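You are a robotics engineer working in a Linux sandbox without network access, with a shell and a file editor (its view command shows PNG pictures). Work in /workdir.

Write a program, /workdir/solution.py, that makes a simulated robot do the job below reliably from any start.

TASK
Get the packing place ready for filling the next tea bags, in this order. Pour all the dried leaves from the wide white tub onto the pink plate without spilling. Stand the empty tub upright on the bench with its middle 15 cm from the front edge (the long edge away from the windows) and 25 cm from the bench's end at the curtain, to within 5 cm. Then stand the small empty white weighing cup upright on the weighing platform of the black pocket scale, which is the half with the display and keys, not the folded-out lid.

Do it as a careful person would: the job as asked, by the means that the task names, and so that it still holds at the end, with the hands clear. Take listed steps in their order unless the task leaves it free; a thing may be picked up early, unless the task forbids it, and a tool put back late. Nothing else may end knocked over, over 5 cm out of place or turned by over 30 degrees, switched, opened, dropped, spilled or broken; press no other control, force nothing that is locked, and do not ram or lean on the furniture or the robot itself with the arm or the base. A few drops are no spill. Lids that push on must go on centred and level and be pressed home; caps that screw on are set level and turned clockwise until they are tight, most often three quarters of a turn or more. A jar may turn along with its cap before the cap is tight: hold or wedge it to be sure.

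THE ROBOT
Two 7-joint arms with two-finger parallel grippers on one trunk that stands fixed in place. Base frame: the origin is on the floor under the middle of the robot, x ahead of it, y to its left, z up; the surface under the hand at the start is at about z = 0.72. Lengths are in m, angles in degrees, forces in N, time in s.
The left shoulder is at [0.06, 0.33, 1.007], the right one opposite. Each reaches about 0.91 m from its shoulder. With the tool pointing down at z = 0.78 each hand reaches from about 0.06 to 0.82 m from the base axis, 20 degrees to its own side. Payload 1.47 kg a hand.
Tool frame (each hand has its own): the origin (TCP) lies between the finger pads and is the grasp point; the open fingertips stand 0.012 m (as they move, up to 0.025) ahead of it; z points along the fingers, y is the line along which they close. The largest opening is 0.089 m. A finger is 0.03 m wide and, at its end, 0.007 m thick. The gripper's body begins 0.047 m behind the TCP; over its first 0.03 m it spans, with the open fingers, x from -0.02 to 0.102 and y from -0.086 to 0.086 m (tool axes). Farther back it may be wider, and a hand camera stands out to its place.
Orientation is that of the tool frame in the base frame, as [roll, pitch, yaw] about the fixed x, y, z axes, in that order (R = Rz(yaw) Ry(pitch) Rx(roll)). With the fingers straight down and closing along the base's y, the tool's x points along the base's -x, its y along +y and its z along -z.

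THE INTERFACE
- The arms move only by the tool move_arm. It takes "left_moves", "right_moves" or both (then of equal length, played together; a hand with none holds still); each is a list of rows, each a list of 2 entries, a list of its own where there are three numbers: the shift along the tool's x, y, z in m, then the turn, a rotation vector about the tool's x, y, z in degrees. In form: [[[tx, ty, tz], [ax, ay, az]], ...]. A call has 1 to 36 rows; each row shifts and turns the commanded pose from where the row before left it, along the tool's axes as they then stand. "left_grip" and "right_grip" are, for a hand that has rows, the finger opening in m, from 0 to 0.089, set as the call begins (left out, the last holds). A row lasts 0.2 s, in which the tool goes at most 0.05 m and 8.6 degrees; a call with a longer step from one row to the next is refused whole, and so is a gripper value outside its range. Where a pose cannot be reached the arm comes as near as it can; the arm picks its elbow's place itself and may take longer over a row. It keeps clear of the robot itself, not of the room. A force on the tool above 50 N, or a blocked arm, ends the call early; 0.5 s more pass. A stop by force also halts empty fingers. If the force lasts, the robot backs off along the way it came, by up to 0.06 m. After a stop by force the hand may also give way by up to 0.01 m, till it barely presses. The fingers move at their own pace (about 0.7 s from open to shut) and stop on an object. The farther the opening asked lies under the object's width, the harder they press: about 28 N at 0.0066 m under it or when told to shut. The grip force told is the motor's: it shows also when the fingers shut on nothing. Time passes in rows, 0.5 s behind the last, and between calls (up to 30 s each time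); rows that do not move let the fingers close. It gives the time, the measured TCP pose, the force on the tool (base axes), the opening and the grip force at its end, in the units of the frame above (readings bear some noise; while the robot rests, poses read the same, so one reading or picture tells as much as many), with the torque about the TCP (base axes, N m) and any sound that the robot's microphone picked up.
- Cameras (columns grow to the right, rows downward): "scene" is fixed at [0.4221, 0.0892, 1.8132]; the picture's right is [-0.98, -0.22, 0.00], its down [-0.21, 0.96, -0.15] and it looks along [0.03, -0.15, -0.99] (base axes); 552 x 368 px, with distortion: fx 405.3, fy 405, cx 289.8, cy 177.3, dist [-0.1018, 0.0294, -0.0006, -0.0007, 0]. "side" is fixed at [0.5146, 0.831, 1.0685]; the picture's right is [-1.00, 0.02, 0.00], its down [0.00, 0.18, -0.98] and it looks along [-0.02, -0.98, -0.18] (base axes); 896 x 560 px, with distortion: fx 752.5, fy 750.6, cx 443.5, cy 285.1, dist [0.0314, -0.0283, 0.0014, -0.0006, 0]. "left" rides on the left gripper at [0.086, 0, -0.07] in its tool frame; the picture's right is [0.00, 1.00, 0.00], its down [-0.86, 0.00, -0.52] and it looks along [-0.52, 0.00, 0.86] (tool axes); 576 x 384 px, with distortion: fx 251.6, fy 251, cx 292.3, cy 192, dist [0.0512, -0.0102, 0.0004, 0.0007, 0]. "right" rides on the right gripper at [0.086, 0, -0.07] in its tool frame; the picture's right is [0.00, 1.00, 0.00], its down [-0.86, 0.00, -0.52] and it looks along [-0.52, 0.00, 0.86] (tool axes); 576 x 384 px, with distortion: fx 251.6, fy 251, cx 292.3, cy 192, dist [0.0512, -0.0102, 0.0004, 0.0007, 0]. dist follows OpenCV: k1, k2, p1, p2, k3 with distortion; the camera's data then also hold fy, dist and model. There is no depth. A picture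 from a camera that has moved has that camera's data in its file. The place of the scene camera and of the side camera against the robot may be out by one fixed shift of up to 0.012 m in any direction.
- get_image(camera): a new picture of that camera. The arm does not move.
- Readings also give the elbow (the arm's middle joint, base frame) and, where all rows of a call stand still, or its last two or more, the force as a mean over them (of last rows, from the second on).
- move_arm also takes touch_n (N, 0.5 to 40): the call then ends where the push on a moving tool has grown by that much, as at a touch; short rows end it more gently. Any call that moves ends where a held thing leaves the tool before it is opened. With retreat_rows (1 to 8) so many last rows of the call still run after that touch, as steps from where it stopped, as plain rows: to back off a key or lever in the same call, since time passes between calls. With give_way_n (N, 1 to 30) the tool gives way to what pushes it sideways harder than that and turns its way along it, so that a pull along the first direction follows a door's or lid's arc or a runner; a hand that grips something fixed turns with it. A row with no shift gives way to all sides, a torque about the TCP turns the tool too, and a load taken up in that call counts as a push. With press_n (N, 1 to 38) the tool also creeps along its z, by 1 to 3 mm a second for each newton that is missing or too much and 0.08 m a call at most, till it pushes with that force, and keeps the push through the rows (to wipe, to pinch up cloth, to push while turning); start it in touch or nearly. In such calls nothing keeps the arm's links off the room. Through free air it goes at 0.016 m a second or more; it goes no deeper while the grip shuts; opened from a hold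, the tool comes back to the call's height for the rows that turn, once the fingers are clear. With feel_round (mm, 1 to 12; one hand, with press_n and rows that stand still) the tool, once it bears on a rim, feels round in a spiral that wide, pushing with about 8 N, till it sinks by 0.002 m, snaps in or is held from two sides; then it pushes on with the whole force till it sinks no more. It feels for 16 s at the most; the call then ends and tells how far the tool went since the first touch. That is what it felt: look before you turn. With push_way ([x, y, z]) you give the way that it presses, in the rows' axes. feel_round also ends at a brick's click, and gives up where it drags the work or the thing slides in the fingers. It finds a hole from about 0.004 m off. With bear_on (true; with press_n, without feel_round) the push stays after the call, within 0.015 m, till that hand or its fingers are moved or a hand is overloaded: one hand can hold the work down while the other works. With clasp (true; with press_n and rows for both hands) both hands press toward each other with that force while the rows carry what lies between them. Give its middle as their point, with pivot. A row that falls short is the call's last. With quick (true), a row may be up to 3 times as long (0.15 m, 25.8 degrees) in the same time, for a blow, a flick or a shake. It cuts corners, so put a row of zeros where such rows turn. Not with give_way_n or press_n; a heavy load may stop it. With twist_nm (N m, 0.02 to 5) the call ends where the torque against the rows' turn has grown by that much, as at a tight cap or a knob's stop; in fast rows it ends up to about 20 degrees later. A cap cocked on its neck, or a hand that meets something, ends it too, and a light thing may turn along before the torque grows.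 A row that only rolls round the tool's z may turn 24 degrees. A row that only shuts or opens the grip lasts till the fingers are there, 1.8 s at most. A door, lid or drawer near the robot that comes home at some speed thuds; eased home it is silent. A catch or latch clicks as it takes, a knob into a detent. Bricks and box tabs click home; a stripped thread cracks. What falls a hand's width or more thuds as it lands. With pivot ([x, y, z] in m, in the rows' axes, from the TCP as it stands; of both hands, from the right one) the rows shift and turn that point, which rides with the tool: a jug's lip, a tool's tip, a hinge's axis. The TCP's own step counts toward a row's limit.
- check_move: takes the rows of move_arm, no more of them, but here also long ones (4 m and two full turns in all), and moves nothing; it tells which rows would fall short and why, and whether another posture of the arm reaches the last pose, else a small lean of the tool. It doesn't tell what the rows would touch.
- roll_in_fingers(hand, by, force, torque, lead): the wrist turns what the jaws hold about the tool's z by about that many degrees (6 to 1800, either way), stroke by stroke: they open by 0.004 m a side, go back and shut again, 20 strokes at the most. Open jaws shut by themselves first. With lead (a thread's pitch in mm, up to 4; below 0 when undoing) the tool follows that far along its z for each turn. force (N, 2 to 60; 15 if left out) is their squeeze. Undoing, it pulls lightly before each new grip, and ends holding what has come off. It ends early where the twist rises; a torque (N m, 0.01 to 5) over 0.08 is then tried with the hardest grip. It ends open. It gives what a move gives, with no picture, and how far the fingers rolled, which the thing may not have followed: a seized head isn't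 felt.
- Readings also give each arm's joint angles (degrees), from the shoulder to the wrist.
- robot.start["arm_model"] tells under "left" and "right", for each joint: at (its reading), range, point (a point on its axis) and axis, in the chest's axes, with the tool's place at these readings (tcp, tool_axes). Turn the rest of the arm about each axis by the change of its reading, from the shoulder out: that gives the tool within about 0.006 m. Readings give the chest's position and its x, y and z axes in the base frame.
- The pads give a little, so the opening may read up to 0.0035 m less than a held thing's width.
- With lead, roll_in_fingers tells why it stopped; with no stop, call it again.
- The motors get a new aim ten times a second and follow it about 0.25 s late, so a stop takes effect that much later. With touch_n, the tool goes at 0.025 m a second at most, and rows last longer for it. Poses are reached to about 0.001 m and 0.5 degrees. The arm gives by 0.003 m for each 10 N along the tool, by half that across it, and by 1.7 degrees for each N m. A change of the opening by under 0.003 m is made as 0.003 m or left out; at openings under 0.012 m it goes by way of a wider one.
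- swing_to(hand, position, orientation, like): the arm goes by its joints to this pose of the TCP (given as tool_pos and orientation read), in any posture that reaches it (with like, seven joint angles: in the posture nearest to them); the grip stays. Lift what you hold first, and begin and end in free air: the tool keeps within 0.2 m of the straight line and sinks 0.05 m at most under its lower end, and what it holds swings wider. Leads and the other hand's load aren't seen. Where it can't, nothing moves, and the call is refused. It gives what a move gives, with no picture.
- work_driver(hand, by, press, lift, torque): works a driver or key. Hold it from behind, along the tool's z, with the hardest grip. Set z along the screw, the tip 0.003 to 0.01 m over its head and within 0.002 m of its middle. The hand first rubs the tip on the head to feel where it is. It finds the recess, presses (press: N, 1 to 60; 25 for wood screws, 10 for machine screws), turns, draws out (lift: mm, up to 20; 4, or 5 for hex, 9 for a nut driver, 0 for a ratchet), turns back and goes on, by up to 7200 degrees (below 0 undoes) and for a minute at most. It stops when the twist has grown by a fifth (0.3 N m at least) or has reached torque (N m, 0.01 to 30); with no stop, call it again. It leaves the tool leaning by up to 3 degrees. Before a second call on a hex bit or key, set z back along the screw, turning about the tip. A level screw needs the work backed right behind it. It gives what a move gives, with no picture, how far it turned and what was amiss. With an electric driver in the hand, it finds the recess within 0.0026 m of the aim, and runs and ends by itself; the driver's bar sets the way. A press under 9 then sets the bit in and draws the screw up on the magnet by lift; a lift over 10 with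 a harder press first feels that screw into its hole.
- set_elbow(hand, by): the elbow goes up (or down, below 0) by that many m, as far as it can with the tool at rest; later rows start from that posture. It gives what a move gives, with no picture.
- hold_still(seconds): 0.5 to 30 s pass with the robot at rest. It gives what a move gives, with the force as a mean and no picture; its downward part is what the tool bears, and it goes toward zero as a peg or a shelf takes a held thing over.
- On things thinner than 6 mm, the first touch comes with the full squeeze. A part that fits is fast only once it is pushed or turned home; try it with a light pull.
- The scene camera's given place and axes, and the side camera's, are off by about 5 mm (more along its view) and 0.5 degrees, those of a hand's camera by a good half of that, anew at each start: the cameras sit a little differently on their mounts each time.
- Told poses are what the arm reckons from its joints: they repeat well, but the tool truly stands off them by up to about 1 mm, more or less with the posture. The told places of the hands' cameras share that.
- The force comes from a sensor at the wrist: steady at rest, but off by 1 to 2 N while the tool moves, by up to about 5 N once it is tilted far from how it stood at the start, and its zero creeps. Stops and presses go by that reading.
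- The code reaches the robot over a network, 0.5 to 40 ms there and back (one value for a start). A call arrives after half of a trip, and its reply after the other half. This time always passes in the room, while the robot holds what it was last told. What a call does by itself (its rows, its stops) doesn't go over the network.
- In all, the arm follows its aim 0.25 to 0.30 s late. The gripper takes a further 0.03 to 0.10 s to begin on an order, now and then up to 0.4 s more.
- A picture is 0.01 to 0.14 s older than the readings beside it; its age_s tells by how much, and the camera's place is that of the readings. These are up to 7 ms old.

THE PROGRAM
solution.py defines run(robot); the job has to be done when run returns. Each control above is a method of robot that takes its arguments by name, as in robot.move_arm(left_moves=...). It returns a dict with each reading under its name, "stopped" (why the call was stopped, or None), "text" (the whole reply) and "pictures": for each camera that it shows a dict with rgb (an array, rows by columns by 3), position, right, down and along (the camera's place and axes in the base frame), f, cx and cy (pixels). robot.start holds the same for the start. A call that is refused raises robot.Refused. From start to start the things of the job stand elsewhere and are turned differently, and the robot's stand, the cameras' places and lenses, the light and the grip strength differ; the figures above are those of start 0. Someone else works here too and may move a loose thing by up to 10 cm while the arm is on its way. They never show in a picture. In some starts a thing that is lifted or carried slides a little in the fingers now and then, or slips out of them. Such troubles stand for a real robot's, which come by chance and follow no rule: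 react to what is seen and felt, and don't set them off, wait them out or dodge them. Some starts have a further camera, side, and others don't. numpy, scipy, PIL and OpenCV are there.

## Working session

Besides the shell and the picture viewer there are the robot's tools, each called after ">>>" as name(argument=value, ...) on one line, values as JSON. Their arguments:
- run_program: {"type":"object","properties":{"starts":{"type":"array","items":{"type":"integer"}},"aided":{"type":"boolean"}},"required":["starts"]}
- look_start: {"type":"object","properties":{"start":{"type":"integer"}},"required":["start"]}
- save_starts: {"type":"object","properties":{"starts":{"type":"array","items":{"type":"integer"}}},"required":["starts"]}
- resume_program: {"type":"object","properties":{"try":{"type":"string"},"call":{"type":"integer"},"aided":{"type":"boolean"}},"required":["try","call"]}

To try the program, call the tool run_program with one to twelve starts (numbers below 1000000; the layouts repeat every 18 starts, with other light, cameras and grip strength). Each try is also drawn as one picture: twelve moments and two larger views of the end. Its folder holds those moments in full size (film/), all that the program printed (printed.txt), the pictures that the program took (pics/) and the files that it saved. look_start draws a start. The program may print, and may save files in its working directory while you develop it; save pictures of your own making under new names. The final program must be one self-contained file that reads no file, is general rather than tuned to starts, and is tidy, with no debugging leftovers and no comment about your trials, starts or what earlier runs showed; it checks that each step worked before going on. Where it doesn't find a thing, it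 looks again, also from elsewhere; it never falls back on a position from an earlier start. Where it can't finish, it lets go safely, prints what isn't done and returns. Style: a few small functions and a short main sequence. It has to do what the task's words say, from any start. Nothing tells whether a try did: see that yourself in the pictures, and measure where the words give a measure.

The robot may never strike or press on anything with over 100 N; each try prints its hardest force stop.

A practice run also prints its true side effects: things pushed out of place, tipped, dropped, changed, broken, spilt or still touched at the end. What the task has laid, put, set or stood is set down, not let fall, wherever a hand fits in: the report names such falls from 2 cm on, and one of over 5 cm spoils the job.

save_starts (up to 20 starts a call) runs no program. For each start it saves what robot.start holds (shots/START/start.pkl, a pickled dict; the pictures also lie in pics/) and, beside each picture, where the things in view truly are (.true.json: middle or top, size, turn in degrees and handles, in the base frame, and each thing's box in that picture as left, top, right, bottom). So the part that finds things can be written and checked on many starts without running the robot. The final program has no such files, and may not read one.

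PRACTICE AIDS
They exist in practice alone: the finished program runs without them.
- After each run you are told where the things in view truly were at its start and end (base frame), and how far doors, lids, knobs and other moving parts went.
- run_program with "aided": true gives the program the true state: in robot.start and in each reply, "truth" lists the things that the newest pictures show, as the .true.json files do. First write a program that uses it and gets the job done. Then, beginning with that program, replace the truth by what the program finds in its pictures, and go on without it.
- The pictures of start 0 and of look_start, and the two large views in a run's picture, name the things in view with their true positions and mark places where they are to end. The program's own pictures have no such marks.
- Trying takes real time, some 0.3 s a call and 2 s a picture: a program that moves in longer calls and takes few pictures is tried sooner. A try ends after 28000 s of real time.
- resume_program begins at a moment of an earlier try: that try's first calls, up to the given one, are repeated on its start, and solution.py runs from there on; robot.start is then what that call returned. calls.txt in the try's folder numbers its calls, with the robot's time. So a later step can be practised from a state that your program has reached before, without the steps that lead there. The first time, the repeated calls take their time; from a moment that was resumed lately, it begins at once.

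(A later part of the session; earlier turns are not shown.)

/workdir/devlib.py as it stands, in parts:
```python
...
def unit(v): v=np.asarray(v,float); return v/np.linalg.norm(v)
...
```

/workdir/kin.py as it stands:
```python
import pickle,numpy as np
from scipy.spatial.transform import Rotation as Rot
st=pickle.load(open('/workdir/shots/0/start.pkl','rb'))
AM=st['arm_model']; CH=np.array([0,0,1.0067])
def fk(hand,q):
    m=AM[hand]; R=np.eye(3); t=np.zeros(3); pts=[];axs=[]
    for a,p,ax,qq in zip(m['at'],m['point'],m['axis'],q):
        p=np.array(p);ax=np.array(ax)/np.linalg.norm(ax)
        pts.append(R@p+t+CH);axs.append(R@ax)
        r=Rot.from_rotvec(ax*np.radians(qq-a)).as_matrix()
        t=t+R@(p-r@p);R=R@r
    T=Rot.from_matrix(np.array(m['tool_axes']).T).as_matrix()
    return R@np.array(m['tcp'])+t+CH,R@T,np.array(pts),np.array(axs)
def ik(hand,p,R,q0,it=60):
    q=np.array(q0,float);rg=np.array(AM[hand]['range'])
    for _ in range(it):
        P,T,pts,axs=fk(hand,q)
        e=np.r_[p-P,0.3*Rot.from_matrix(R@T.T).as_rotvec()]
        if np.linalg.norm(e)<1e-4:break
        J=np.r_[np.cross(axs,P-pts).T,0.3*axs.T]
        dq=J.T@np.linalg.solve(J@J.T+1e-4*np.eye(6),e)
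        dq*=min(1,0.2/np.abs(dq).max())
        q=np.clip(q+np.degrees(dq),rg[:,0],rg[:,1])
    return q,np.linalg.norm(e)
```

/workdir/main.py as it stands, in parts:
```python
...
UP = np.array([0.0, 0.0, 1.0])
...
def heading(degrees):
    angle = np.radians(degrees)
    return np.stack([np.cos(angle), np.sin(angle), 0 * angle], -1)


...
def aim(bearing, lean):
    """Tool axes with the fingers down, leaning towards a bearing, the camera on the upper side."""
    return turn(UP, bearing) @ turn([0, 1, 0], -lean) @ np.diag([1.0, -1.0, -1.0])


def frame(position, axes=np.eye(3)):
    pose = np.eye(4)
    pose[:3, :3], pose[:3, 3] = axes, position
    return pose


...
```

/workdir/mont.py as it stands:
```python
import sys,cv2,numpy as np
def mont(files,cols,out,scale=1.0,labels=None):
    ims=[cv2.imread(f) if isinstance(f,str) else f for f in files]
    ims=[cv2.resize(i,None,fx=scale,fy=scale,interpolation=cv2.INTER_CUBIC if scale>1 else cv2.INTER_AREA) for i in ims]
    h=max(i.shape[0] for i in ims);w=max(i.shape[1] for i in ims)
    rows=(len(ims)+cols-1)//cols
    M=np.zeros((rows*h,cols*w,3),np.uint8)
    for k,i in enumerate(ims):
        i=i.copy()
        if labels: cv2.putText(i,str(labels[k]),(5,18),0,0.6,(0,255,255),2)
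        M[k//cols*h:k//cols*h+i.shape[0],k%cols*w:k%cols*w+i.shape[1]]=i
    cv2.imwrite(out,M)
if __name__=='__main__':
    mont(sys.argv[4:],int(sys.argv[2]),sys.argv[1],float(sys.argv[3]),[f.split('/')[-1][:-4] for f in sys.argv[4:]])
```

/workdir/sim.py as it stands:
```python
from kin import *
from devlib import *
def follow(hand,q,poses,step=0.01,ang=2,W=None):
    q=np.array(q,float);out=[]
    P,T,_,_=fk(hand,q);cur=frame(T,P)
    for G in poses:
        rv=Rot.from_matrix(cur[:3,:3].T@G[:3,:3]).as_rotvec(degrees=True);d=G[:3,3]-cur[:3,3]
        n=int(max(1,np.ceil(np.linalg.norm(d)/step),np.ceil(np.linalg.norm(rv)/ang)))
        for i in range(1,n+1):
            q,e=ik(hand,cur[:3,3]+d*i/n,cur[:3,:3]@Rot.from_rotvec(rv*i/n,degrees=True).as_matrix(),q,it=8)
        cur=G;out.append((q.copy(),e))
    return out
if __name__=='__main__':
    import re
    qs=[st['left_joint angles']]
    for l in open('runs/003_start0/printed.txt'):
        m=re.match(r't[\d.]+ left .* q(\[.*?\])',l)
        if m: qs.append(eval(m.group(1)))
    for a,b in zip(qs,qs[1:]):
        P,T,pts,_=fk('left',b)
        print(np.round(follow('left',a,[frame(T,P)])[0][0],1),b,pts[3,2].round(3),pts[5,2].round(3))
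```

View /workdir/v/a.png

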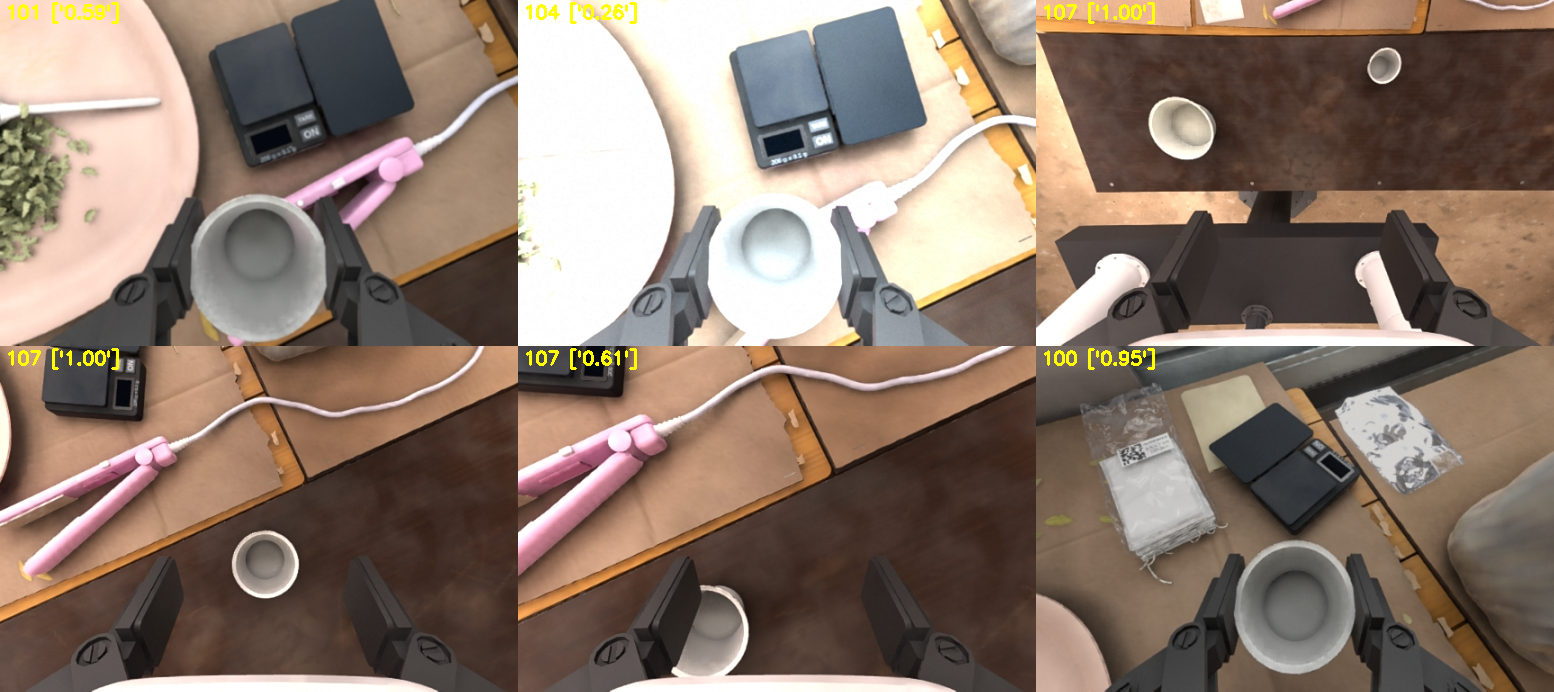

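```bash
cd /workdir && ls runs/013_start100/film | tr '\n' ' '; sed -n '/^16 /,/^35 /p' runs/013_start107/out.txt | cut -c1-140; python3 - <<'EOF'
import pickle,cv2,glob
from mont import mont
ims=[];lab=[]
for s,ks in((107,(6,7,8)),):
    L=pickle.load(open(f'runs/013_start{s}/log.pkl','rb'))
    for k in ks: ims.append(L[k]['pic']['rgb'][:,:,::-1]);lab.append('%d %s'%(s,['%.2f'%f[2] for f in L[k]['fits']][:1]))
for f in sorted(glob.glob('runs/013_start100/film/*'))[-3:]:
    i=cv2.imread(f);ims.append(cv2.resize(i,(576,int(576*i.shape[0]/i.shape[1])),interpolation=cv2.INTER_AREA));lab.append(f.split('/')[-1])
mont(ims,3,'v/a.png',1,lab)
EOF
```

```text
00_0s.png 01_7s.png 02_18s.png 03_24s.png 04_33s.png 05_48s.png 06_53s.png 07_66s.png 08_72s.png 09_81s.png 10_93s.png 11_95s.png 16 pick_tub>grip t19.0 l p[0.3931, -0.0178, 0.7761] q[49, 29, -2, 110, -3, 56, 81] F[-0.1, 0.2, 0.9] w0.0064 g27.3  
17 pick_tub>go t20.3 l p[0.3947, -0.0178, 0.8215] q[49, 24, -2, 108, -2, 62, 80] F[0.1, -0.1, -0.1] w0.0064 g27.7  
18 pick_tub>see_held>look pic#6
      TRUE tub [0.365 0.028 0.794] yaw -159.0 tilt 1
      fit TUB [0.368  0.0304 0.7712] tilt 2 yaw -0 score 0.99
19 pour>go t24.1 l p[0.6727, 0.0056, 0.8582] q[29, 48, -2, 65, 5, 62, 57] F[0.0, 0.0, -0.6] w0.0064 g28.0  
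20 pour>raise_elbow t25.0 l p[0.6726, 0.0057, 0.8583] q[29, 48, -2, 65, 5, 62, 57] F[-0.2, -0.2, -0.5] w0.0064 g27.1  
21 pour>see_held>look pic#7
      TRUE tub [0.649 0.041 0.814] yaw -159.0 tilt 20
      fit TUB [0.6577 0.0361 0.7925] tilt 21 yaw 1 score 0.91
22 pour>go t28.7 l p[0.8132, -0.0228, 0.8897] q[13, 63, 17, 50, 24, 35, 32] F[-0.6, -0.4, -0.4] w0.0064 g27.2  
23 pour>raise_elbow t29.6 l p[0.8128, -0.0231, 0.8892] q[13, 63, 17, 50, 24, 35, 32] F[-0.4, -0.4, -0.5] w0.0064 g27.7  
24 pour>go t33.5 l p[0.8091, 0.0146, 0.8926] q[-17, 73, 63, 72, 47, 11, -25] F[-0.6, -0.8, 0.6] w0.0064 g27.4  
25 pour>raise_elbow t35.0 l p[0.8095, 0.0147, 0.8933] q[4, 57, 19, 69, 95, 34, -37] F[-0.7, -0.7, 0.3] w0.0064 g27.4  
26 pour>go t40.6 l p[0.7737, 0.0711, 0.9144] q[-15, 65, 32, 81, 111, 69, -69] F[-0.8, -0.7, 1.4] w0.0064 g27.4  
27 pour>go t45.5 l p[0.6731, 0.0059, 0.8586] q[44, 52, -30, 64, 28, 66, 46] F[-0.3, -0.1, -0.3] w0.0048 g26.5  
28 pour>see_held>look pic#8
      TRUE tub [0.65  0.043 0.828] yaw -162.0 tilt 18
      fit TUB [0.6567 0.0396 0.8044] tilt 18 yaw 1 score 0.91
29 stand_tub>go t48.5 l p[0.464, 0.0582, 0.8203] q[70, 30, -38, 108, 13, 63, 58] F[0.3, 0.3, -0.5] w0.0048 g26.6  
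30 stand_tub>set_down>go t50.0 l p[0.4639, 0.0577, 0.7874] q[69, 33, -36, 110, 15, 58, 57] F[-0.2, 0.1, -0.3] w0.0048 g26.4  
31 stand_tub>set_down>go t53.5 l p[0.4634, 0.058, 0.7635] q[67, 36, -34, 110, 17, 55, 56] F[0.0, 0.1, 0.5] w0.0048 g26.4 stopped in row 13 (
32 stand_tub>set_down>grip t54.6 l p[0.4633, 0.059, 0.7633] q[67, 36, -34, 110, 17, 55, 56] F[0.0, 0.1, 0.2] w0.04 g0.1  
33 stand_tub>set_down>go t57.2 l p[0.4698, 0.0498, 0.8426] q[69, 29, -37, 104, 12, 66, 59] F[-0.1, 0.3, -0.3] w0.04 g0.1  
34 stand_tub>look pic#9
      TRUE tub [0.436 0.102 0.748] yaw -163.0 tilt 0
      fit TUB [0.4414 0.1046 0.726 ] tilt 0 yaw -0 score 1.00
35 park>rise>go t58.2 l p[0.4686, 0.0497, 0.8893] q[70, 25, -38, 102, 9, 72, 60] F[-0.2, -0.1, -0.2] w0.04 g0.1  
```

View /workdir/v/a.png

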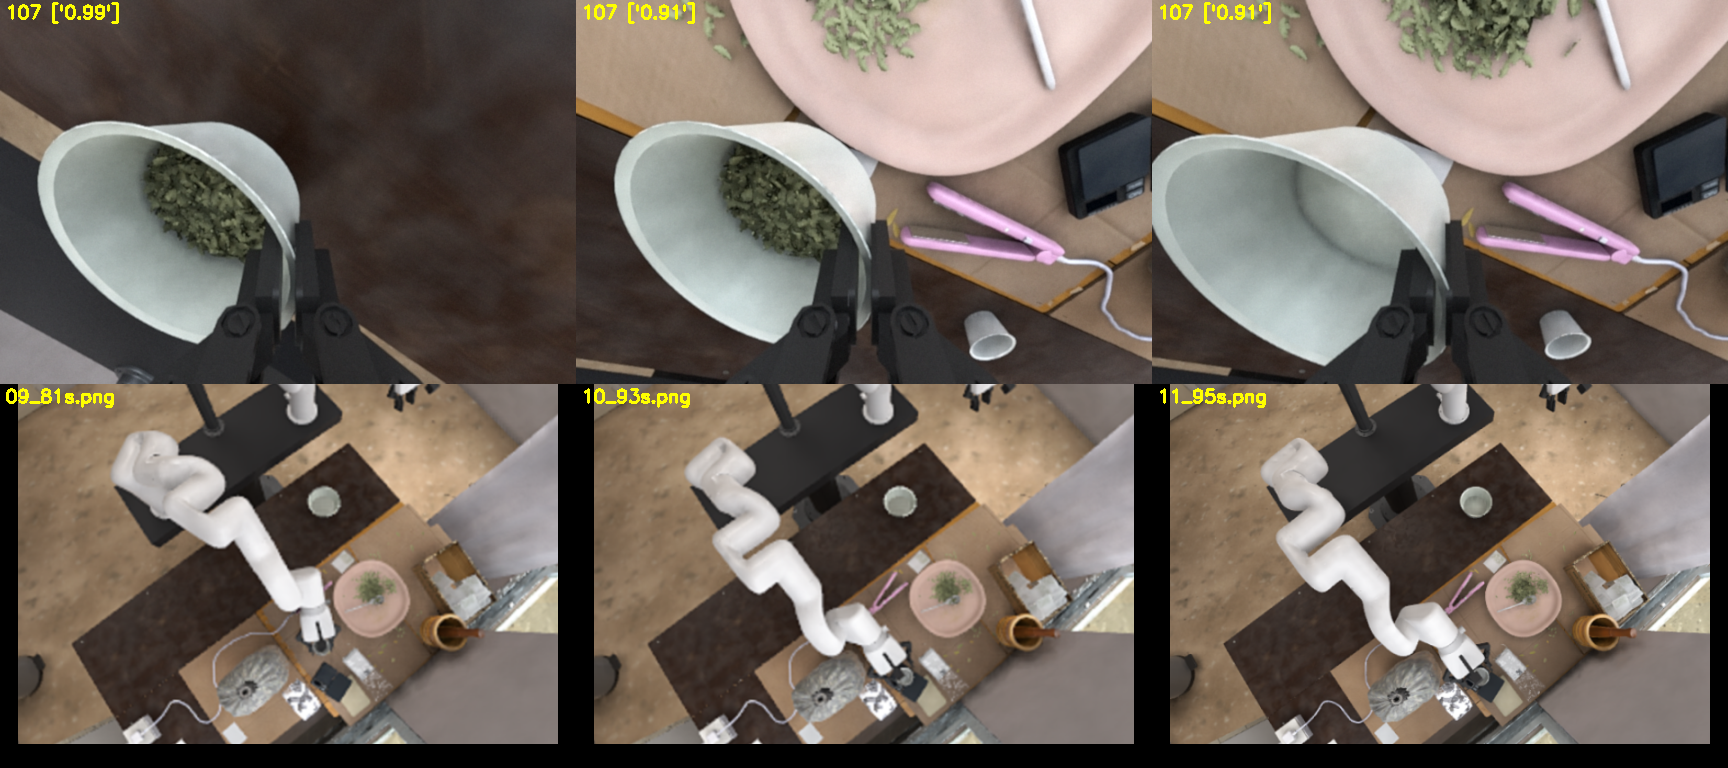

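```bash
cd /workdir && for r in 012_start13 013_start100 013_start111; do grep -E "pour>(go|raise)|stand_tub>go" runs/$r/out.txt | sed 's/.* w/w/' | cut -c1-7 | tr '\n' ' '; echo; done; cat > t7.py <<'EOF'
from kin import *
from per import pixels
import cv2,glob
from mont import mont
st=pickle.load(open('shots/10/start.pkl','rb'))
ims=[]
import json
L=pickle.load(open('runs/004_start10/log.pkl','rb'))
for l in L:
    if l['cam'] in('side','scene'): print(l['tag'],l['cam'])
q=[4,88,3,32,-42,8,42];P,T,pts,ax=fk('right',q);print(P,pts.round(3),ax[5])
print([t for t in L[-1]['truth'].values() if 'sack' in t['name']])
for l in L:
    if l['cam']=='side':ims.append(l['pic']['rgb'][:,:,::-1])
ims.append(cv2.resize(cv2.imread('runs/013_start100/film/10_93s.png')[130:368,100:480],None,fx=2.35,fy=2.35,interpolation=cv2.INTER_CUBIC))
mont(ims[1:],2,'v/a.png',1)
EOF
python3 t7.py
```

```text
w0.0053 w0.0053 w0.0053 w0.0053 w0.0053 w0.0053 w0.0053 w0.0053 w0.0053 
w0.0053 w0.0053 w0.0053 w0.0053 w0.0053 w0.0053 w0.0053 w0.0053 w0.0053 
w0.0089 w0.0089 w0.0084 w0.0084 w0.0084 w0.0084 w0.0084 w0.0084 w0.0084 
scene0 scene
t120 side
scene1 scene
at cup side
down side
down scene
[ 0.92081754 -0.22772543  0.76099523] [[ 0.06  -0.33   1.007]
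 [ 0.06  -0.33   1.007]
 [ 0.352 -0.31   1.017]
 [ 0.354 -0.307  0.965]
 [ 0.688 -0.277  0.861]
 [ 0.688 -0.277  0.861]
 [ 0.8   -0.227  0.849]] [-0.3889216   0.74657855 -0.53977815]
[{'name': 'leaf sack', 'centre': [0.777, -0.407, 0.908], 'size': [0.204, 0.128, 0.37], 'yaw': -90.0, 'tilt': 0, 'foot_top_z': [0.723, 1.093]}]
```

View /workdir/v/a.png

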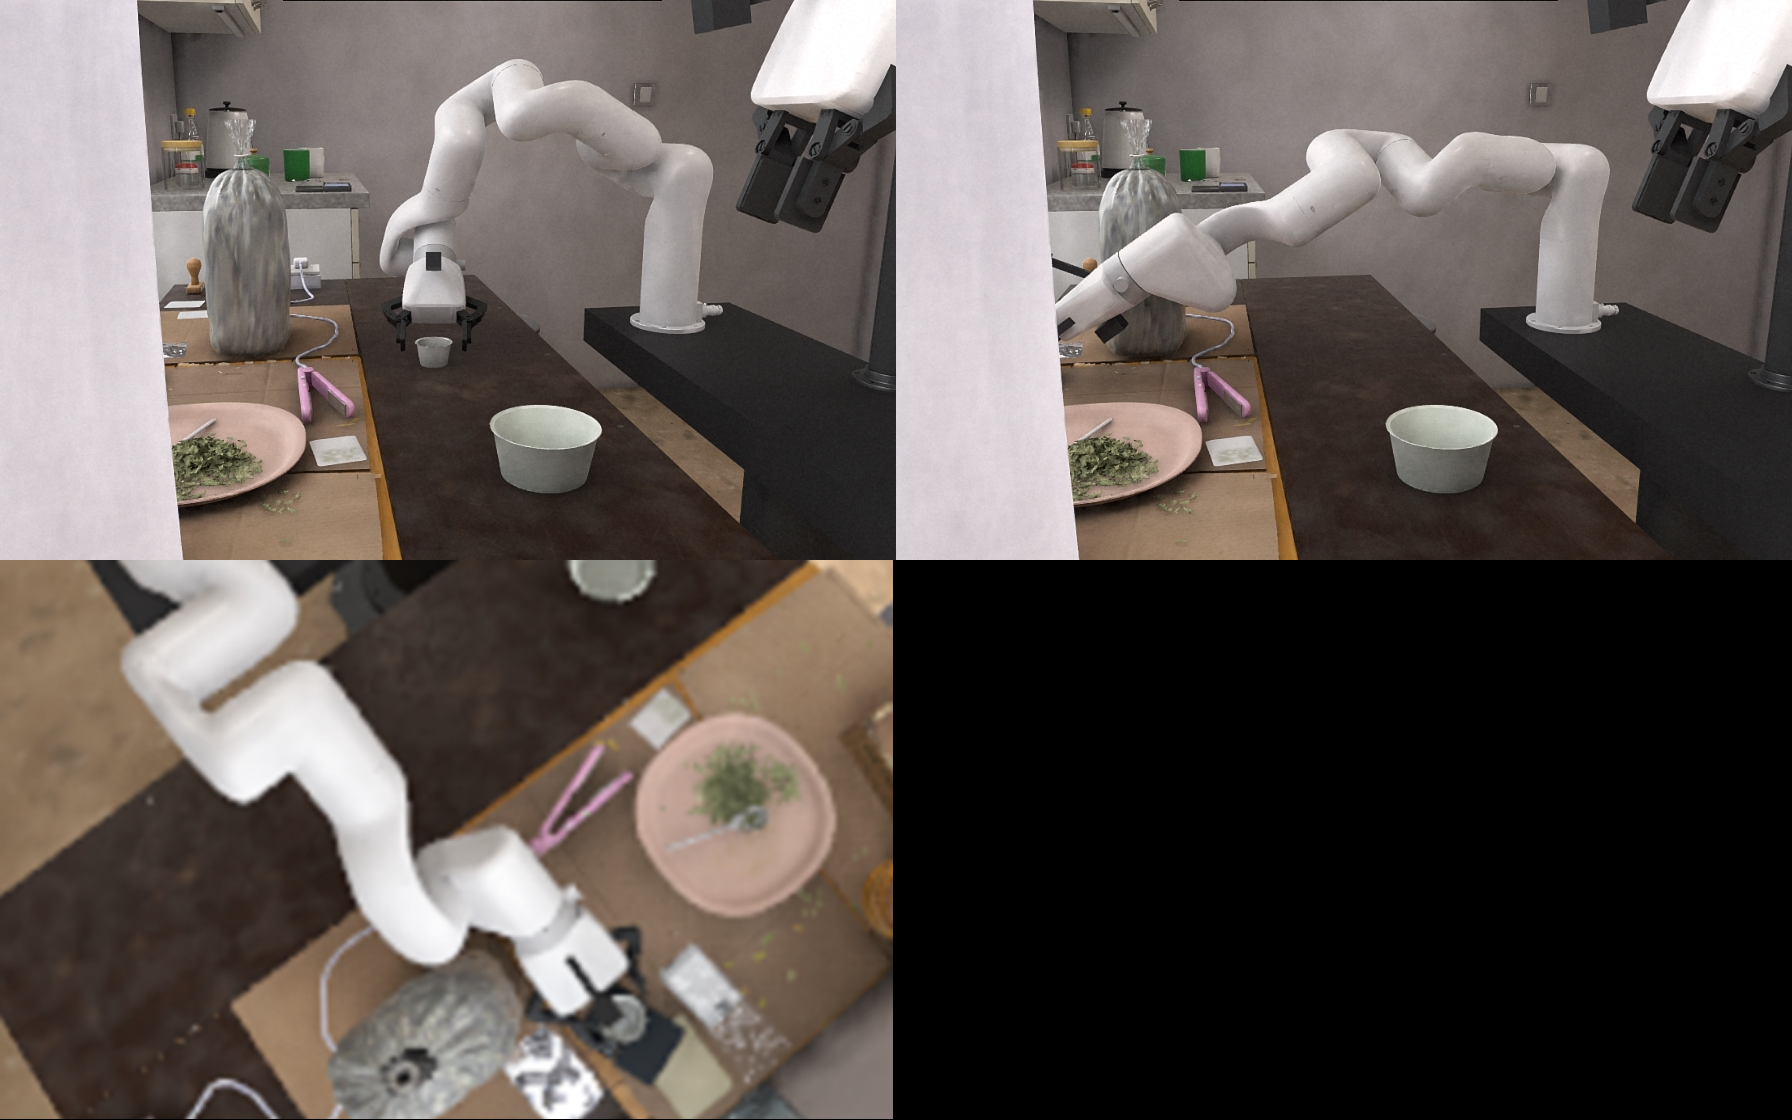

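```bash
cd /workdir && cat > clear.py <<'EOF'
from sim import *
import json,glob
def things(s):
    th={}
    for f in glob.glob(f'shots/{s}/pics/*.true.json'):
        for t in json.load(open(f))['things']: th[t['name']]=t
    return th
a=np.radians(np.arange(0,360,6))
def sackpts(plate):
    return np.vstack([np.c_[plate[0]-0.038+0.064*k*np.cos(a),plate[1]-0.467+0.102*k*np.sin(a),0*a+z] for z,k in [(z,1) for z in np.arange(0.73,0.99,0.02)]+[(1.01,0.8),(1.03,0.5),(1.06,0.2),(1.09,0.3)]])
def spheres(q):
    P,T,pts,ax=fk('right',q);w=pts[5];f=unit(ax[4]*np.sign(ax[4]@(w-pts[3])));t=T[:,2]
    S=[(w-0.07*ax[5],0.042,'bulge'),(w-0.07*ax[5]-0.05*f,0.038,'b2'),(w-0.045*ax[5]-0.1*f,0.038,'b3'),(w-0.17*f,0.045,'fore'),(w,0.05,'w')]
    S+=[(P-d*t,0.048,'hand') for d in(0.25,0.2,0.15,0.1)]+[(P-0.06*t+s*0.07*T[:,1],0.016,'kn') for s in(-1,1)]+[(P+0.086*T[:,0]-0.08*t,0.025,'cam')]
    return S
def clearance(q,K):
    return min((np.linalg.norm(K-c,axis=1).min()-r,n) for c,r,n in spheres(q))
def lowest(q): return min((c[2]-r,n) for c,r,n in spheres(q))
S0=np.array([0.06,-0.33,1.007])
def wrist(T): return T[:3,3]-0.247*T[:3,2]-0.076*T[:3,0]
def stretch(T):
    t=T[:3,2];v=T[:3,3]-0.247*t-S0;a=v@t;return np.hypot(a,np.linalg.norm(v-a*t)-0.076)
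def like(T,sgn=1):
    w=wrist(T)-[0.06,-0.33*sgn,0];h=np.degrees(np.arctan2(w[1],w[0]));yaw=np.degrees(np.arctan2(T[0,1],-T[1,1]))
    return [sgn*h,20,0,110,0,30,sgn*(h-yaw)]
def sh(T,d): T=T.copy();T[:3,3]+=d;return T
if __name__=='__main__':
    K=sackpts([0.815,0.06])
    for q in([4,72,0,52,-67,4,70],[4,88,3,32,-42,8,42],[12,67,-15,60,-76,-3,91]):print(clearance(q,K),lowest(q))
    import re
    for l in open('runs/004_start10/out.txt'):
        m=re.search(r'right p\[0\.9.* q(\[.*?\])',l)
        if m:q=eval(m.group(1));print('004',q,clearance(q,K))
    for d in sorted(glob.glob('runs/013*')):
        s=int(d.split('start')[1])%18;K=sackpts(things(s)['plastic plate']['centre'])
        qs=[(eval(m.group(2)),m.group(1)) for l in open(d+'/out.txt') for m in [re.search(r'^(\d+) .* r p.* q(\[.*?\]) F',l)] if m]
        print(s,min((round(clearance(q,K)[0],3),clearance(q,K)[1],n) for q,n in qs))
    K=sackpts([0.815,0.06]);rng=np.random.default_rng(0)
    for b in (55,60,65,70,75):
        for az in (5,0,-5,-10,-15,-20):
            T=frame(aim(az,b),[0.924,-0.229,0.77]);R=[]
            for j3 in(-60,-30,0,30,60):
              for j5 in(-60,0,60):
                q,e=ik('right',T[:3,3],T[:3,:3],[5-j3/6,85,j3,35,j5,0,-j5],it=100)
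                if e<5e-4:R.append((round(clearance(q,K)[0],3),q.round().astype(int).tolist(),round(lowest(q)[0],3)))
            print(b,az,round(stretch(T),3),max(R) if R else None,min(R)[0] if R else '')
EOF
python3 clear.py | sed 's/np.float64//g'
```

```text
((-0.017110688405591955), 'bulge') ((0.8084078795914086), 'hand')
((-0.023012133998779098), 'bulge') ((0.7718615408433565), 'hand')
((0.014962898790798262), 'bulge') ((0.8049040908536647), 'hand')Traceback (most recent call last):
  File "/workdir/clear.py", line 31, in <module>
    for l in open('runs/004_start10/out.txt'):
             ~~~~^^^^^^^^^^^^^^^^^^^^^^^^^^^^
FileNotFoundError: [Errno 2] No such file or directory: 'runs/004_start10/out.txt'
```

```bash
cd /workdir && sed -i 's#004_start10/out.txt#004_start10/printed.txt#' clear.py && python3 clear.py | sed 's/np.float64//g' | tail -n +4
```

```text
10 ((-0.026), 'bulge', '56')
11 ((0.175), 'kn', '37')
12 ((0.091), 'kn', '63')
13 ((0.249), 'cam', '56')
14 ((0.168), 'kn', '45')
15 ((0.113), 'kn', '45')
16 ((0.078), 'kn', '64')
17 ((0.163), 'cam', '45')
0 ((0.116), 'kn', '56')
1 ((0.099), 'kn', '62')
2 ((0.001), 'bulge', '58')
3 ((0.219), 'kn', '41')
55 5 0.644 ((0.015), [19, 95, -46, 26, 73, 13, -25], (0.779)) -0.035
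55 0 0.644 ((0.029), [21, 97, -55, 26, 70, 14, -10], (0.779)) -0.032
55 -5 0.645 ((0.032), [21, 99, -65, 26, 66, 16, 6], (0.779)) -0.022
55 -10 0.646 ((0.028), [20, 101, -74, 22, 61, 20, 23], (0.779)) -0.008
55 -15 0.649 None 
55 -20 0.654 None 
60 5 0.643 ((0.016), [18, 98, -41, 23, 74, 7, -30], (0.764)) -0.033
60 0 0.643 ((0.029), [20, 99, -53, 25, 70, 7, -11], (0.772)) -0.03
60 -5 0.643 ((0.036), [22, 101, -65, 27, 67, 9, 6], (0.772)) -0.018
60 -10 0.644 ((0.035), [23, 103, -76, 27, 63, 13, 23], (0.772)) -0.002
60 -15 0.646 ((0.036), [21, 104, -86, 23, 58, 19, 39], (0.772)) 0.015
60 -20 0.65 None 
65 5 0.646 ((0.017), [12, 101, -17, 18, 38, -3, -18], (0.747)) -0.024
65 0 0.645 ((0.029), [16, 102, -46, 21, 52, -1, -1], (0.755)) -0.023
65 -5 0.643 ((0.033), [20, 104, -70, 24, 64, 4, 14], (0.758)) -0.007
65 -10 0.643 ((0.034), [23, 106, -82, 28, 62, 8, 30], (0.764)) 0.01
65 -15 0.645 ((0.039), [23, 107, -92, 27, 59, 14, 44], (0.764)) 0.027
65 -20 0.648 ((0.043), [21, 102, -74, 24, 20, 18, 66], (0.764)) 0.042
70 5 0.651 None 
70 0 0.648 ((0.003), [13, 103, -47, 22, 18, -8, 33], (0.745)) -0.013
70 -5 0.645 ((0.02), [19, 105, -69, 26, 44, -3, 34], (0.745)) 0.01
70 -10 0.643 ((0.031), [22, 109, -92, 27, 59, 5, 42], (0.752)) 0.025
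70 -15 0.644 ((0.04), [24, 109, -95, 30, 51, 10, 55], (0.756)) 0.038
70 -20 0.647 ((0.042), [24, 105, -87, 28, 26, 15, 73], (0.756)) 0.041
75 5 0.656 None 
75 0 0.649 None 
75 -5 0.645 ((0.022), [15, 99, -77, 22, -46, -3, 127], (0.748)) 0.013
75 -10 0.643 ((0.039), [17, 95, -55, 25, -66, 6, 128], (0.748)) 0.028
75 -15 0.644 ((0.039), [25, 111, -99, 32, 38, 7, 72], (0.748)) 0.039
75 -20 0.647 ((0.041), [23, 109, -100, 27, 30, 16, 82], (0.748)) 0.041
```

```bash
cd /workdir && cat > simcup3.py <<'EOF'
from clear import *
import sys
AP=-35;SHORT=0.004;H=0.031
def grasp(foot,lean):
    g=lambda b:frame(foot+UP*H-SHORT*heading(b),aim(b,lean))
    return g(min(range(0,-140,-5),key=lambda b:abs(b-AP)+1e4*max(0.30-stretch(sh(g(b),UP*0.1)),stretch(g(b))-0.642,0)))
az=lambda T:round(np.degrees(np.arctan2(T[0,1],-T[1,1])))
def trial(cup,sc,K,far):
    lean=next((l for l in(35,45) if stretch(grasp(sc,l))<0.625),far)
    G=grasp(cup,lean);Hh=sh(G,UP*0.13);q,e=ik('right',Hh[:3,3],Hh[:3,:3],like(Hh),it=200)
    P=grasp(sc,lean);way=[G,sh(G,UP*0.04)]+[sh(grasp(sc-s*heading(AP),lean),UP*0.022) for s in(0.11,0.06)]+[sh(P,UP*0.022),P,sh(P,UP*0.04-0.04*P[:3,2]),sh(P,UP*0.12-0.04*P[:3,2])]
    Q=[q];E=[e];prev=Hh
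    for W in way:
        n=max(2,int(np.linalg.norm(W[:3,3]-prev[:3,3])/0.02));rv=Rot.from_matrix(prev[:3,:3].T@W[:3,:3]).as_rotvec()
        o=follow('right',Q[-1],[frame(prev[:3,:3]@Rot.from_rotvec(rv*i/n).as_matrix(),prev[:3,3]+(W[:3,3]-prev[:3,3])*i/n) for i in range(1,n+1)],step=0.005)
        Q+=[x[0] for x in o];E+=[x[1] for x in o];prev=W
        if W is P:qp=Q[-1]
    Q=np.array(Q);c=min(clearance(q,K) for q in Q);lo=min(lowest(q) for q in Q)
    return 'lean %d az %d %d st %.3f clear %.3f %s low %.3f %s J7max %d J5min %d |J6|min %d qP %s err %.4f'%(lean,az(G),az(P),stretch(P),*c,*lo,Q[:,6].max(),Q[:,4].min(),abs(Q[:,5]).min(),qp.round().astype(int).tolist(),max(E))
for s in (10,2,5,14,15,16,12,3,8,9):
    th=things(s);cup=np.array(th['weighing cup']['centre']);cup[2]=0.72;sc=np.array(th['scale platform']['top']);K=sackpts(th['plastic plate']['centre'])
    if s==10:
        for far in(60,65):
            for d in([0,0,0],[-0.1,0,0],[0,-0.1,0],[0,0.1,0],[0.06,-0.08,0]):print(s,d,trial(cup+d,sc,K,far))
    else:print(s,trial(cup,sc,K,65))
EOF
python3 simcup3.py
```

```text
Traceback (most recent call last):
  File "/workdir/simcup3.py", line 24, in <module>
    for d in([0,0,0],[-0.1,0,0],[0,-0.1,0],[0,0.1,0],[0.06,-0.08,0]):print(s,d,trial(cup+d,sc,K,far))
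                                                                               ~~~~~^^^^^^^^^^^^^^^^
  File "/workdir/simcup3.py", line 9, in trial
    lean=next((l for l in(35,45) if stretch(grasp(sc,l))<0.625),far)
  File "/workdir/simcup3.py", line 9, in <genexpr>
    lean=next((l for l in(35,45) if stretch(grasp(sc,l))<0.625),far)
                                            ~~~~~^^^^^^
  File "/workdir/simcup3.py", line 6, in grasp
    return g(min(range(0,-140,-5),key=lambda b:abs(b-AP)+1e4*max(0.30-stretch(sh(g(b),UP*0.1)),stretch(g(b))-0.642,0)))
             ~~~^^^^^^^^^^^^^^^^^^^^^^^^^^^^^^^^^^^^^^^^^^^^^^^^^^^^^^^^^^^^^^^^^^^^^^^^^^^^^^^^^^^^^^^^^^^^^^^^^^^^^^
  File "/workdir/simcup3.py", line 6, in <lambda>
    return g(min(range(0,-140,-5),key=lambda b:abs(b-AP)+1e4*max(0.30-stretch(sh(g(b),UP*0.1)),stretch(g(b))-0.642,0)))
                                                                                 ~^^^
  File "/workdir/simcup3.py", line 5, in <lambda>
    g=lambda b:frame(foot+UP*H-SHORT*heading(b),aim(b,lean))
               ~~~~~^^^^^^^^^^^^^^^^^^^^^^^^^^^^^^^^^^^^^^^^
  File "/workdir/devlib.py", line 10, in frame
    T=np.eye(4);T[:3,:3]=R;T[:3,3]=p;return T
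                           ~^^^^^^
ValueError: could not broadcast input array from shape (3,3) into shape (3,)
```

```bash
cd /workdir && sed -i 's/frame(foot+UP\*H-SHORT\*heading(b),aim(b,lean))/frame(aim(b,lean),foot+UP*H-SHORT*heading(b))/' simcup3.py && python3 simcup3.py
```

```text
10 [0, 0, 0] lean 60 az -50 -15 st 0.641 clear 0.020 bulge low 0.753 hand J7max 158 J5min -79 |J6|min 12 qP [10, 85, -10, 33, -66, 17, 87] err 0.0001
10 [-0.1, 0, 0] lean 60 az -65 -15 st 0.641 clear 0.020 bulge low 0.753 hand J7max 161 J5min -74 |J6|min 11 qP [11, 85, -11, 33, -65, 17, 86] err 0.0001
10 [0, -0.1, 0] lean 60 az -65 -15 st 0.641 clear 0.020 bulge low 0.753 hand J7max 158 J5min -79 |J6|min 13 qP [10, 85, -7, 33, -69, 18, 87] err 0.0001
10 [0, 0.1, 0] lean 60 az -35 -15 st 0.641 clear 0.020 bulge low 0.753 hand J7max 157 J5min -81 |J6|min 10 qP [11, 85, -13, 34, -62, 16, 86] err 0.0001
10 [0.06, -0.08, 0] lean 60 az -45 -15 st 0.641 clear 0.020 bulge low 0.753 hand J7max 163 J5min -100 |J6|min 13 qP [10, 85, -8, 33, -69, 18, 87] err 0.0001
10 [0, 0, 0] lean 65 az -50 -15 st 0.639 clear 0.025 kn low 0.745 hand J7max 161 J5min -87 |J6|min 11 qP [12, 85, -17, 34, -76, 16, 102] err 0.0001
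10 [-0.1, 0, 0] lean 65 az -65 -15 st 0.639 clear 0.025 kn low 0.745 hand J7max 163 J5min -86 |J6|min 10 qP [13, 85, -18, 34, -75, 15, 102] err 0.0001
10 [0, -0.1, 0] lean 65 az -65 -15 st 0.639 clear 0.025 kn low 0.745 hand J7max 161 J5min -91 |J6|min 13 qP [11, 85, -13, 33, -80, 17, 102] err 0.0001
10 [0, 0.1, 0] lean 65 az -35 -15 st 0.639 clear 0.025 kn low 0.745 hand J7max 160 J5min -84 |J6|min 9 qP [13, 85, -20, 34, -72, 14, 102] err 0.0001
10 [0.06, -0.08, 0] lean 65 az -45 -15 st 0.639 clear 0.025 kn low 0.745 hand J7max 166 J5min -100 |J6|min 12 qP [12, 85, -14, 33, -79, 16, 102] err 0.0001
2 lean 45 az -70 -35 st 0.613 clear 0.044 kn low 0.774 hand J7max 152 J5min -59 |J6|min 33 qP [18, 67, -9, 58, -49, 35, 88] err 0.0001
5 lean 45 az -35 -35 st 0.618 clear 0.022 kn low 0.774 hand J7max 124 J5min -53 |J6|min 28 qP [21, 69, -17, 57, -38, 32, 82] err 0.0001
14 lean 35 az -65 -35 st 0.576 clear 0.107 kn low 0.784 kn J7max 135 J5min -76 |J6|min 25 qP [15, 55, -1, 75, -47, 35, 86] err 0.0001
15 lean 35 az -65 -35 st 0.530 clear 0.109 cam low 0.784 kn J7max 135 J5min -79 |J6|min 24 qP [20, 46, -2, 90, -53, 34, 97] err 0.0001
16 lean 35 az -60 -35 st 0.579 clear 0.101 kn low 0.784 kn J7max 149 J5min -44 |J6|min 37 qP [32, 56, -12, 75, -35, 38, 88] err 0.0001
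12 lean 35 az -35 -35 st 0.574 clear 0.104 kn low 0.784 kn J7max 113 J5min -36 |J6|min 35 qP [36, 55, -17, 78, -30, 36, 86] err 0.0001
3 lean 35 az -95 -35 st 0.357 clear 0.238 cam low 0.784 kn J7max 158 J5min -64 |J6|min 32 qP [45, 21, -10, 131, -64, 33, 128] err 0.0001
8 lean 35 az -70 -35 st 0.541 clear 0.106 kn low 0.784 kn J7max 158 J5min -47 |J6|min 27 qP [27, 49, -15, 88, -38, 27, 85] err 0.0001
9 lean 35 az -120 -35 st 0.574 clear 0.147 kn low 0.784 kn J7max 159 J5min -51 |J6|min 45 qP [26, 54, 3, 75, -51, 45, 98] err 0.0001
```

```bash
cd /workdir && python3 - <<'EOF'
import pickle,cv2,glob,numpy as np
from mont import mont
ims=[];lab=[]
for s,ks in((102,(0,1)),(107,(0,)),(111,(0,1)),(103,(0,))):
    L=pickle.load(open(f'runs/013_start{s}/log.pkl','rb'))
    for k in ks: ims.append(L[k]['pic']['rgb'][:,:,::-1]);lab.append('%d %s'%(s,['%.2f'%f[2] for f in L[k]['fits']][:1]))
mont(ims,3,'v/a.png',0.8,lab)
for d in sorted(glob.glob('runs/013*')):
    L=pickle.load(open(d+'/log.pkl','rb'))
    print(d[-3:],' '.join('%2d'%(100*(l['pic']['rgb'].min(2)>=250).mean()) for l in L),'|',' '.join('%2d'%(100*(l['pic']['rgb'].max(2)>=253).mean()) for l in L))
EOF
```

```text
100  0  0  0  0  0  0  0  0  0  0  0  0  0  0  0  0  0  0  0 |  0  0  0  0  0  0  0  0  0  0  0  0  0  0  0  0  0  0  0
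101  0  0  0  0  0  0  0  0  0  0  1  0  0  0  0  0  0 |  0  0  0  0  0  0  0  0  0  0  6  0  0  0  0  0 15
102  1  4  0  0  0  1  2  4  0  4  5  3  3  1  0  0  0  0  0  0  0  1 |  6 13  6  0  6  7  4  5  1  7 22 16  3  1  1  0  0  0  0  0  0  1
103  0  0  0  0  0  0  0  0  0  0  1  1  0  0  1  0  1  0  4 |  0  0  0  0  0  0  0  0  0  0  5  2  0  0  1  0  0  0  9
104  0  0  0  0  1  0  1  0  0  0 26 15  1  2  3  3 37 |  0  0  0  0  1  0  1  0  0  0 39 28 13 11  8 12 56
105  0  0  0  0  1  0  0  0  0  0  1  0  0  0  0  0  0  0  0 |  0  0  0  0  1  0  0  0  0  0  4  1  0  0  0  0 17 17  1
106  0  0  0  0  0  0  0  0  0  0  0  0  0  0  0  0  0  0  0  0  0  0 |  0  0  0  0  0  0  0  0  0  0  0  0  0  0  0  0  0  1  0  8  1  0
107  0  0  0  0  0  0  0  0  0  0  0  2  1  1 |  0  0  0  0  0  0  0  0  0  0  7  7  4  4
108  0  0  0  0  0  0  0  0  0  0  0  0  0  0  0  0  0  0  0 |  0  0  0  0  0  0  0  0  0  0  0  0  0  0  0  0  0  0  0
109  0  0  0  0  0  0  0  0  0  0  1  0  0  0  0  0  0  0  0  0  0 |  0  0  0  0  0  0  0  0  0  0  1  0  0  0  0  0  0  0  4  3  0
110  0  0  0  0  0  0  0  0  0  0  0  2  0  0  0  0  0  3  2 |  0  0  0  0  0  0  0  0  0  0  0  3  0  0  0  0  0  3  3
111  1  0  0  0  0  0  2  0  0  0  0  0  0  0  0  0  0  0  1  0  0 |  1  0  0  0  0  0  3  0  0  1  1  0  0  0  0  0  0  0  1  0  5
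```

View /workdir/v/a.png

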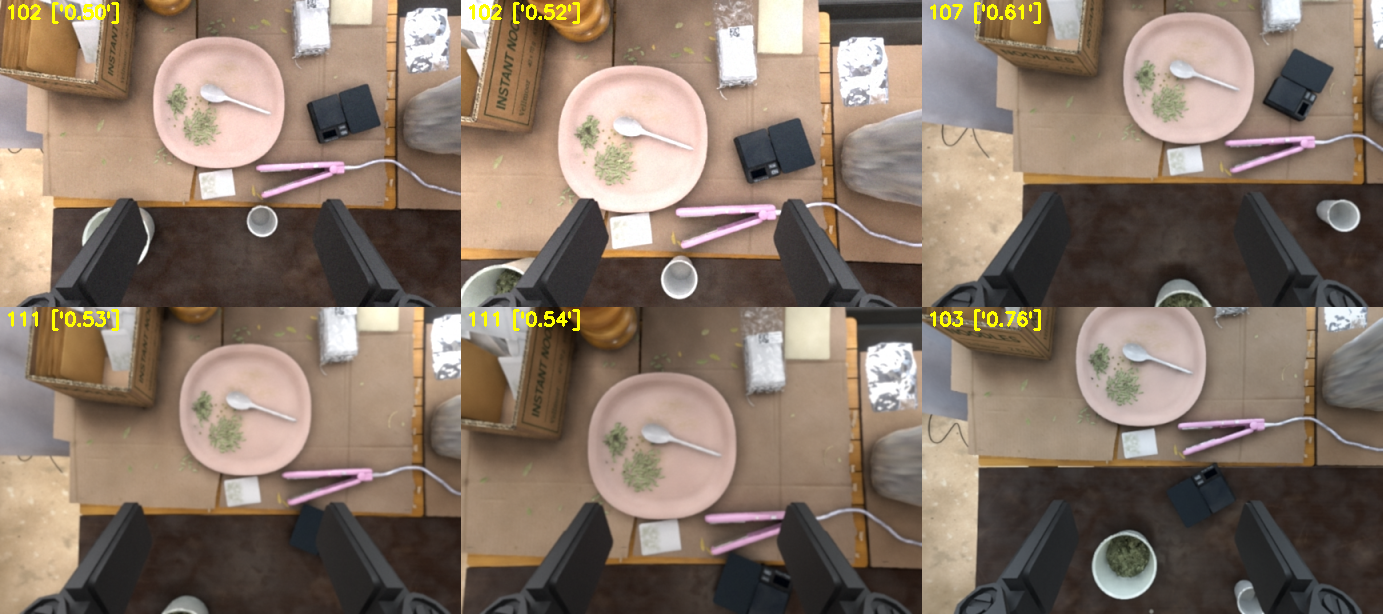

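```bash
cd /workdir && tail -4 runs/013_start104/calls.txt | cut -c1-150; cat > solution.py <<'EOF'
import numpy as np
def run(robot):
    for i in range(6):
        p=robot.get_image(camera='right')['pictures']['right']['rgb']
        print(i,round(p.mean()),round((p.min(2)>=250).mean(),2),end='; ')
        robot.hold_still(seconds=0.5*(i+1))
EOF
```

```text
50 74.6 s move_arm
51 74.6 s get_image
52 78.4 s move_arm
53 78.4 s get_image
```

>>> resume_program(try="013_start104", call=52)

```text
start 104: the program ran to its end; ended at 92 s after 12 calls; force stops 0; side effects: weigh cup is still touched; picture: runs/014_start104/film.png
truly, at the start (base frame, m): leaf tub middle [0.519, 0.209, 0.748], turned -36.0 degrees; plastic plate middle [0.815, 0.01, 0.734], turned -90.0 degrees; packing bench top [0.635, -0.31, 0.72], turned -90.0 degrees; weighing cup middle [0.493, -0.409, 0.738], turned 13.0 degrees; scale platform top [0.79, -0.208, 0.74], turned -100.0 degrees; crimping iron jaw middle [0.651, -0.143, 0.735], turned to 16.0 degrees (shut 16.0, open 0.0)
truly, at the end (base frame, m): leaf tub middle [0.433, 0.095, 0.748], turned -33.0 degrees; plastic plate middle [0.815, 0.01, 0.734], turned -90.0 degrees; packing bench top [0.635, -0.31, 0.72], turned -90.0 degrees; weighing cup middle [0.693, -0.159, 0.778], turned 51.0 degrees; scale platform top [0.79, -0.208, 0.74], turned -100.0 degrees; mini crimping iron middle [0.682, -0.162, 0.735], turned 93.0 degrees; crimping iron jaw middle [0.651, -0.143, 0.735], turned to 16.0 degrees (shut 16.0, open 0.0); scale power key middle [0.739, -0.215, 0.737], slid to -0.0 (shut 0.0, open 0.002); scale tare key middle [0.75, -0.217, 0.737], slid to -0.0 (shut 0.0, open 0.002); pocket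 scale middle [0.777, -0.203, 0.732], turned -100.0 degrees; dried leaf middle [0.624, -0.074, 0.724], turned 45.0 degrees; dried leaf middle [0.636, -0.062, 0.724], turned 8.0 degrees; scale lid middle [0.766, -0.263, 0.739], turned to 180.0 degrees (shut 0.0, open 180.0); unsealed tea bag middle [0.649, 0.013, 0.725], its own corners [[0.671, 0.053, 0.726], [0.617, 0.046, 0.726], [0.627, -0.024, 0.725], [0.681, -0.016, 0.725]], 100% lying open; dried leaf middle [0.789, -0.309, 0.724], turned 10.0 degrees; plastic spoon middle [0.819, -0.025, 0.73], turned 71.0 degrees
truly, parts that move: crimping iron jaw turns from 16 (shut) to 0 (open) degrees: 16 at the start, 16 to 16 on the way, 16 at the end; scale power key slides from 0 (shut) to 2 (open) mm: -0 at the start, -0 to -0 on the way, -0 at the end; scale tare key slides from 0 (shut) to 2 (open) mm: -0 at the start, -0 to -0 on the way, -0 at the end; scale lid turns from 0 (shut) to 180 (open) degrees: 180 at the start, 180 to 180 on the way, 180 at the end
0 190 0.28; 1 182 0.27; 2 187 0.27; 3 182 0.27; 4 189 0.28; 5 179 0.26;
```

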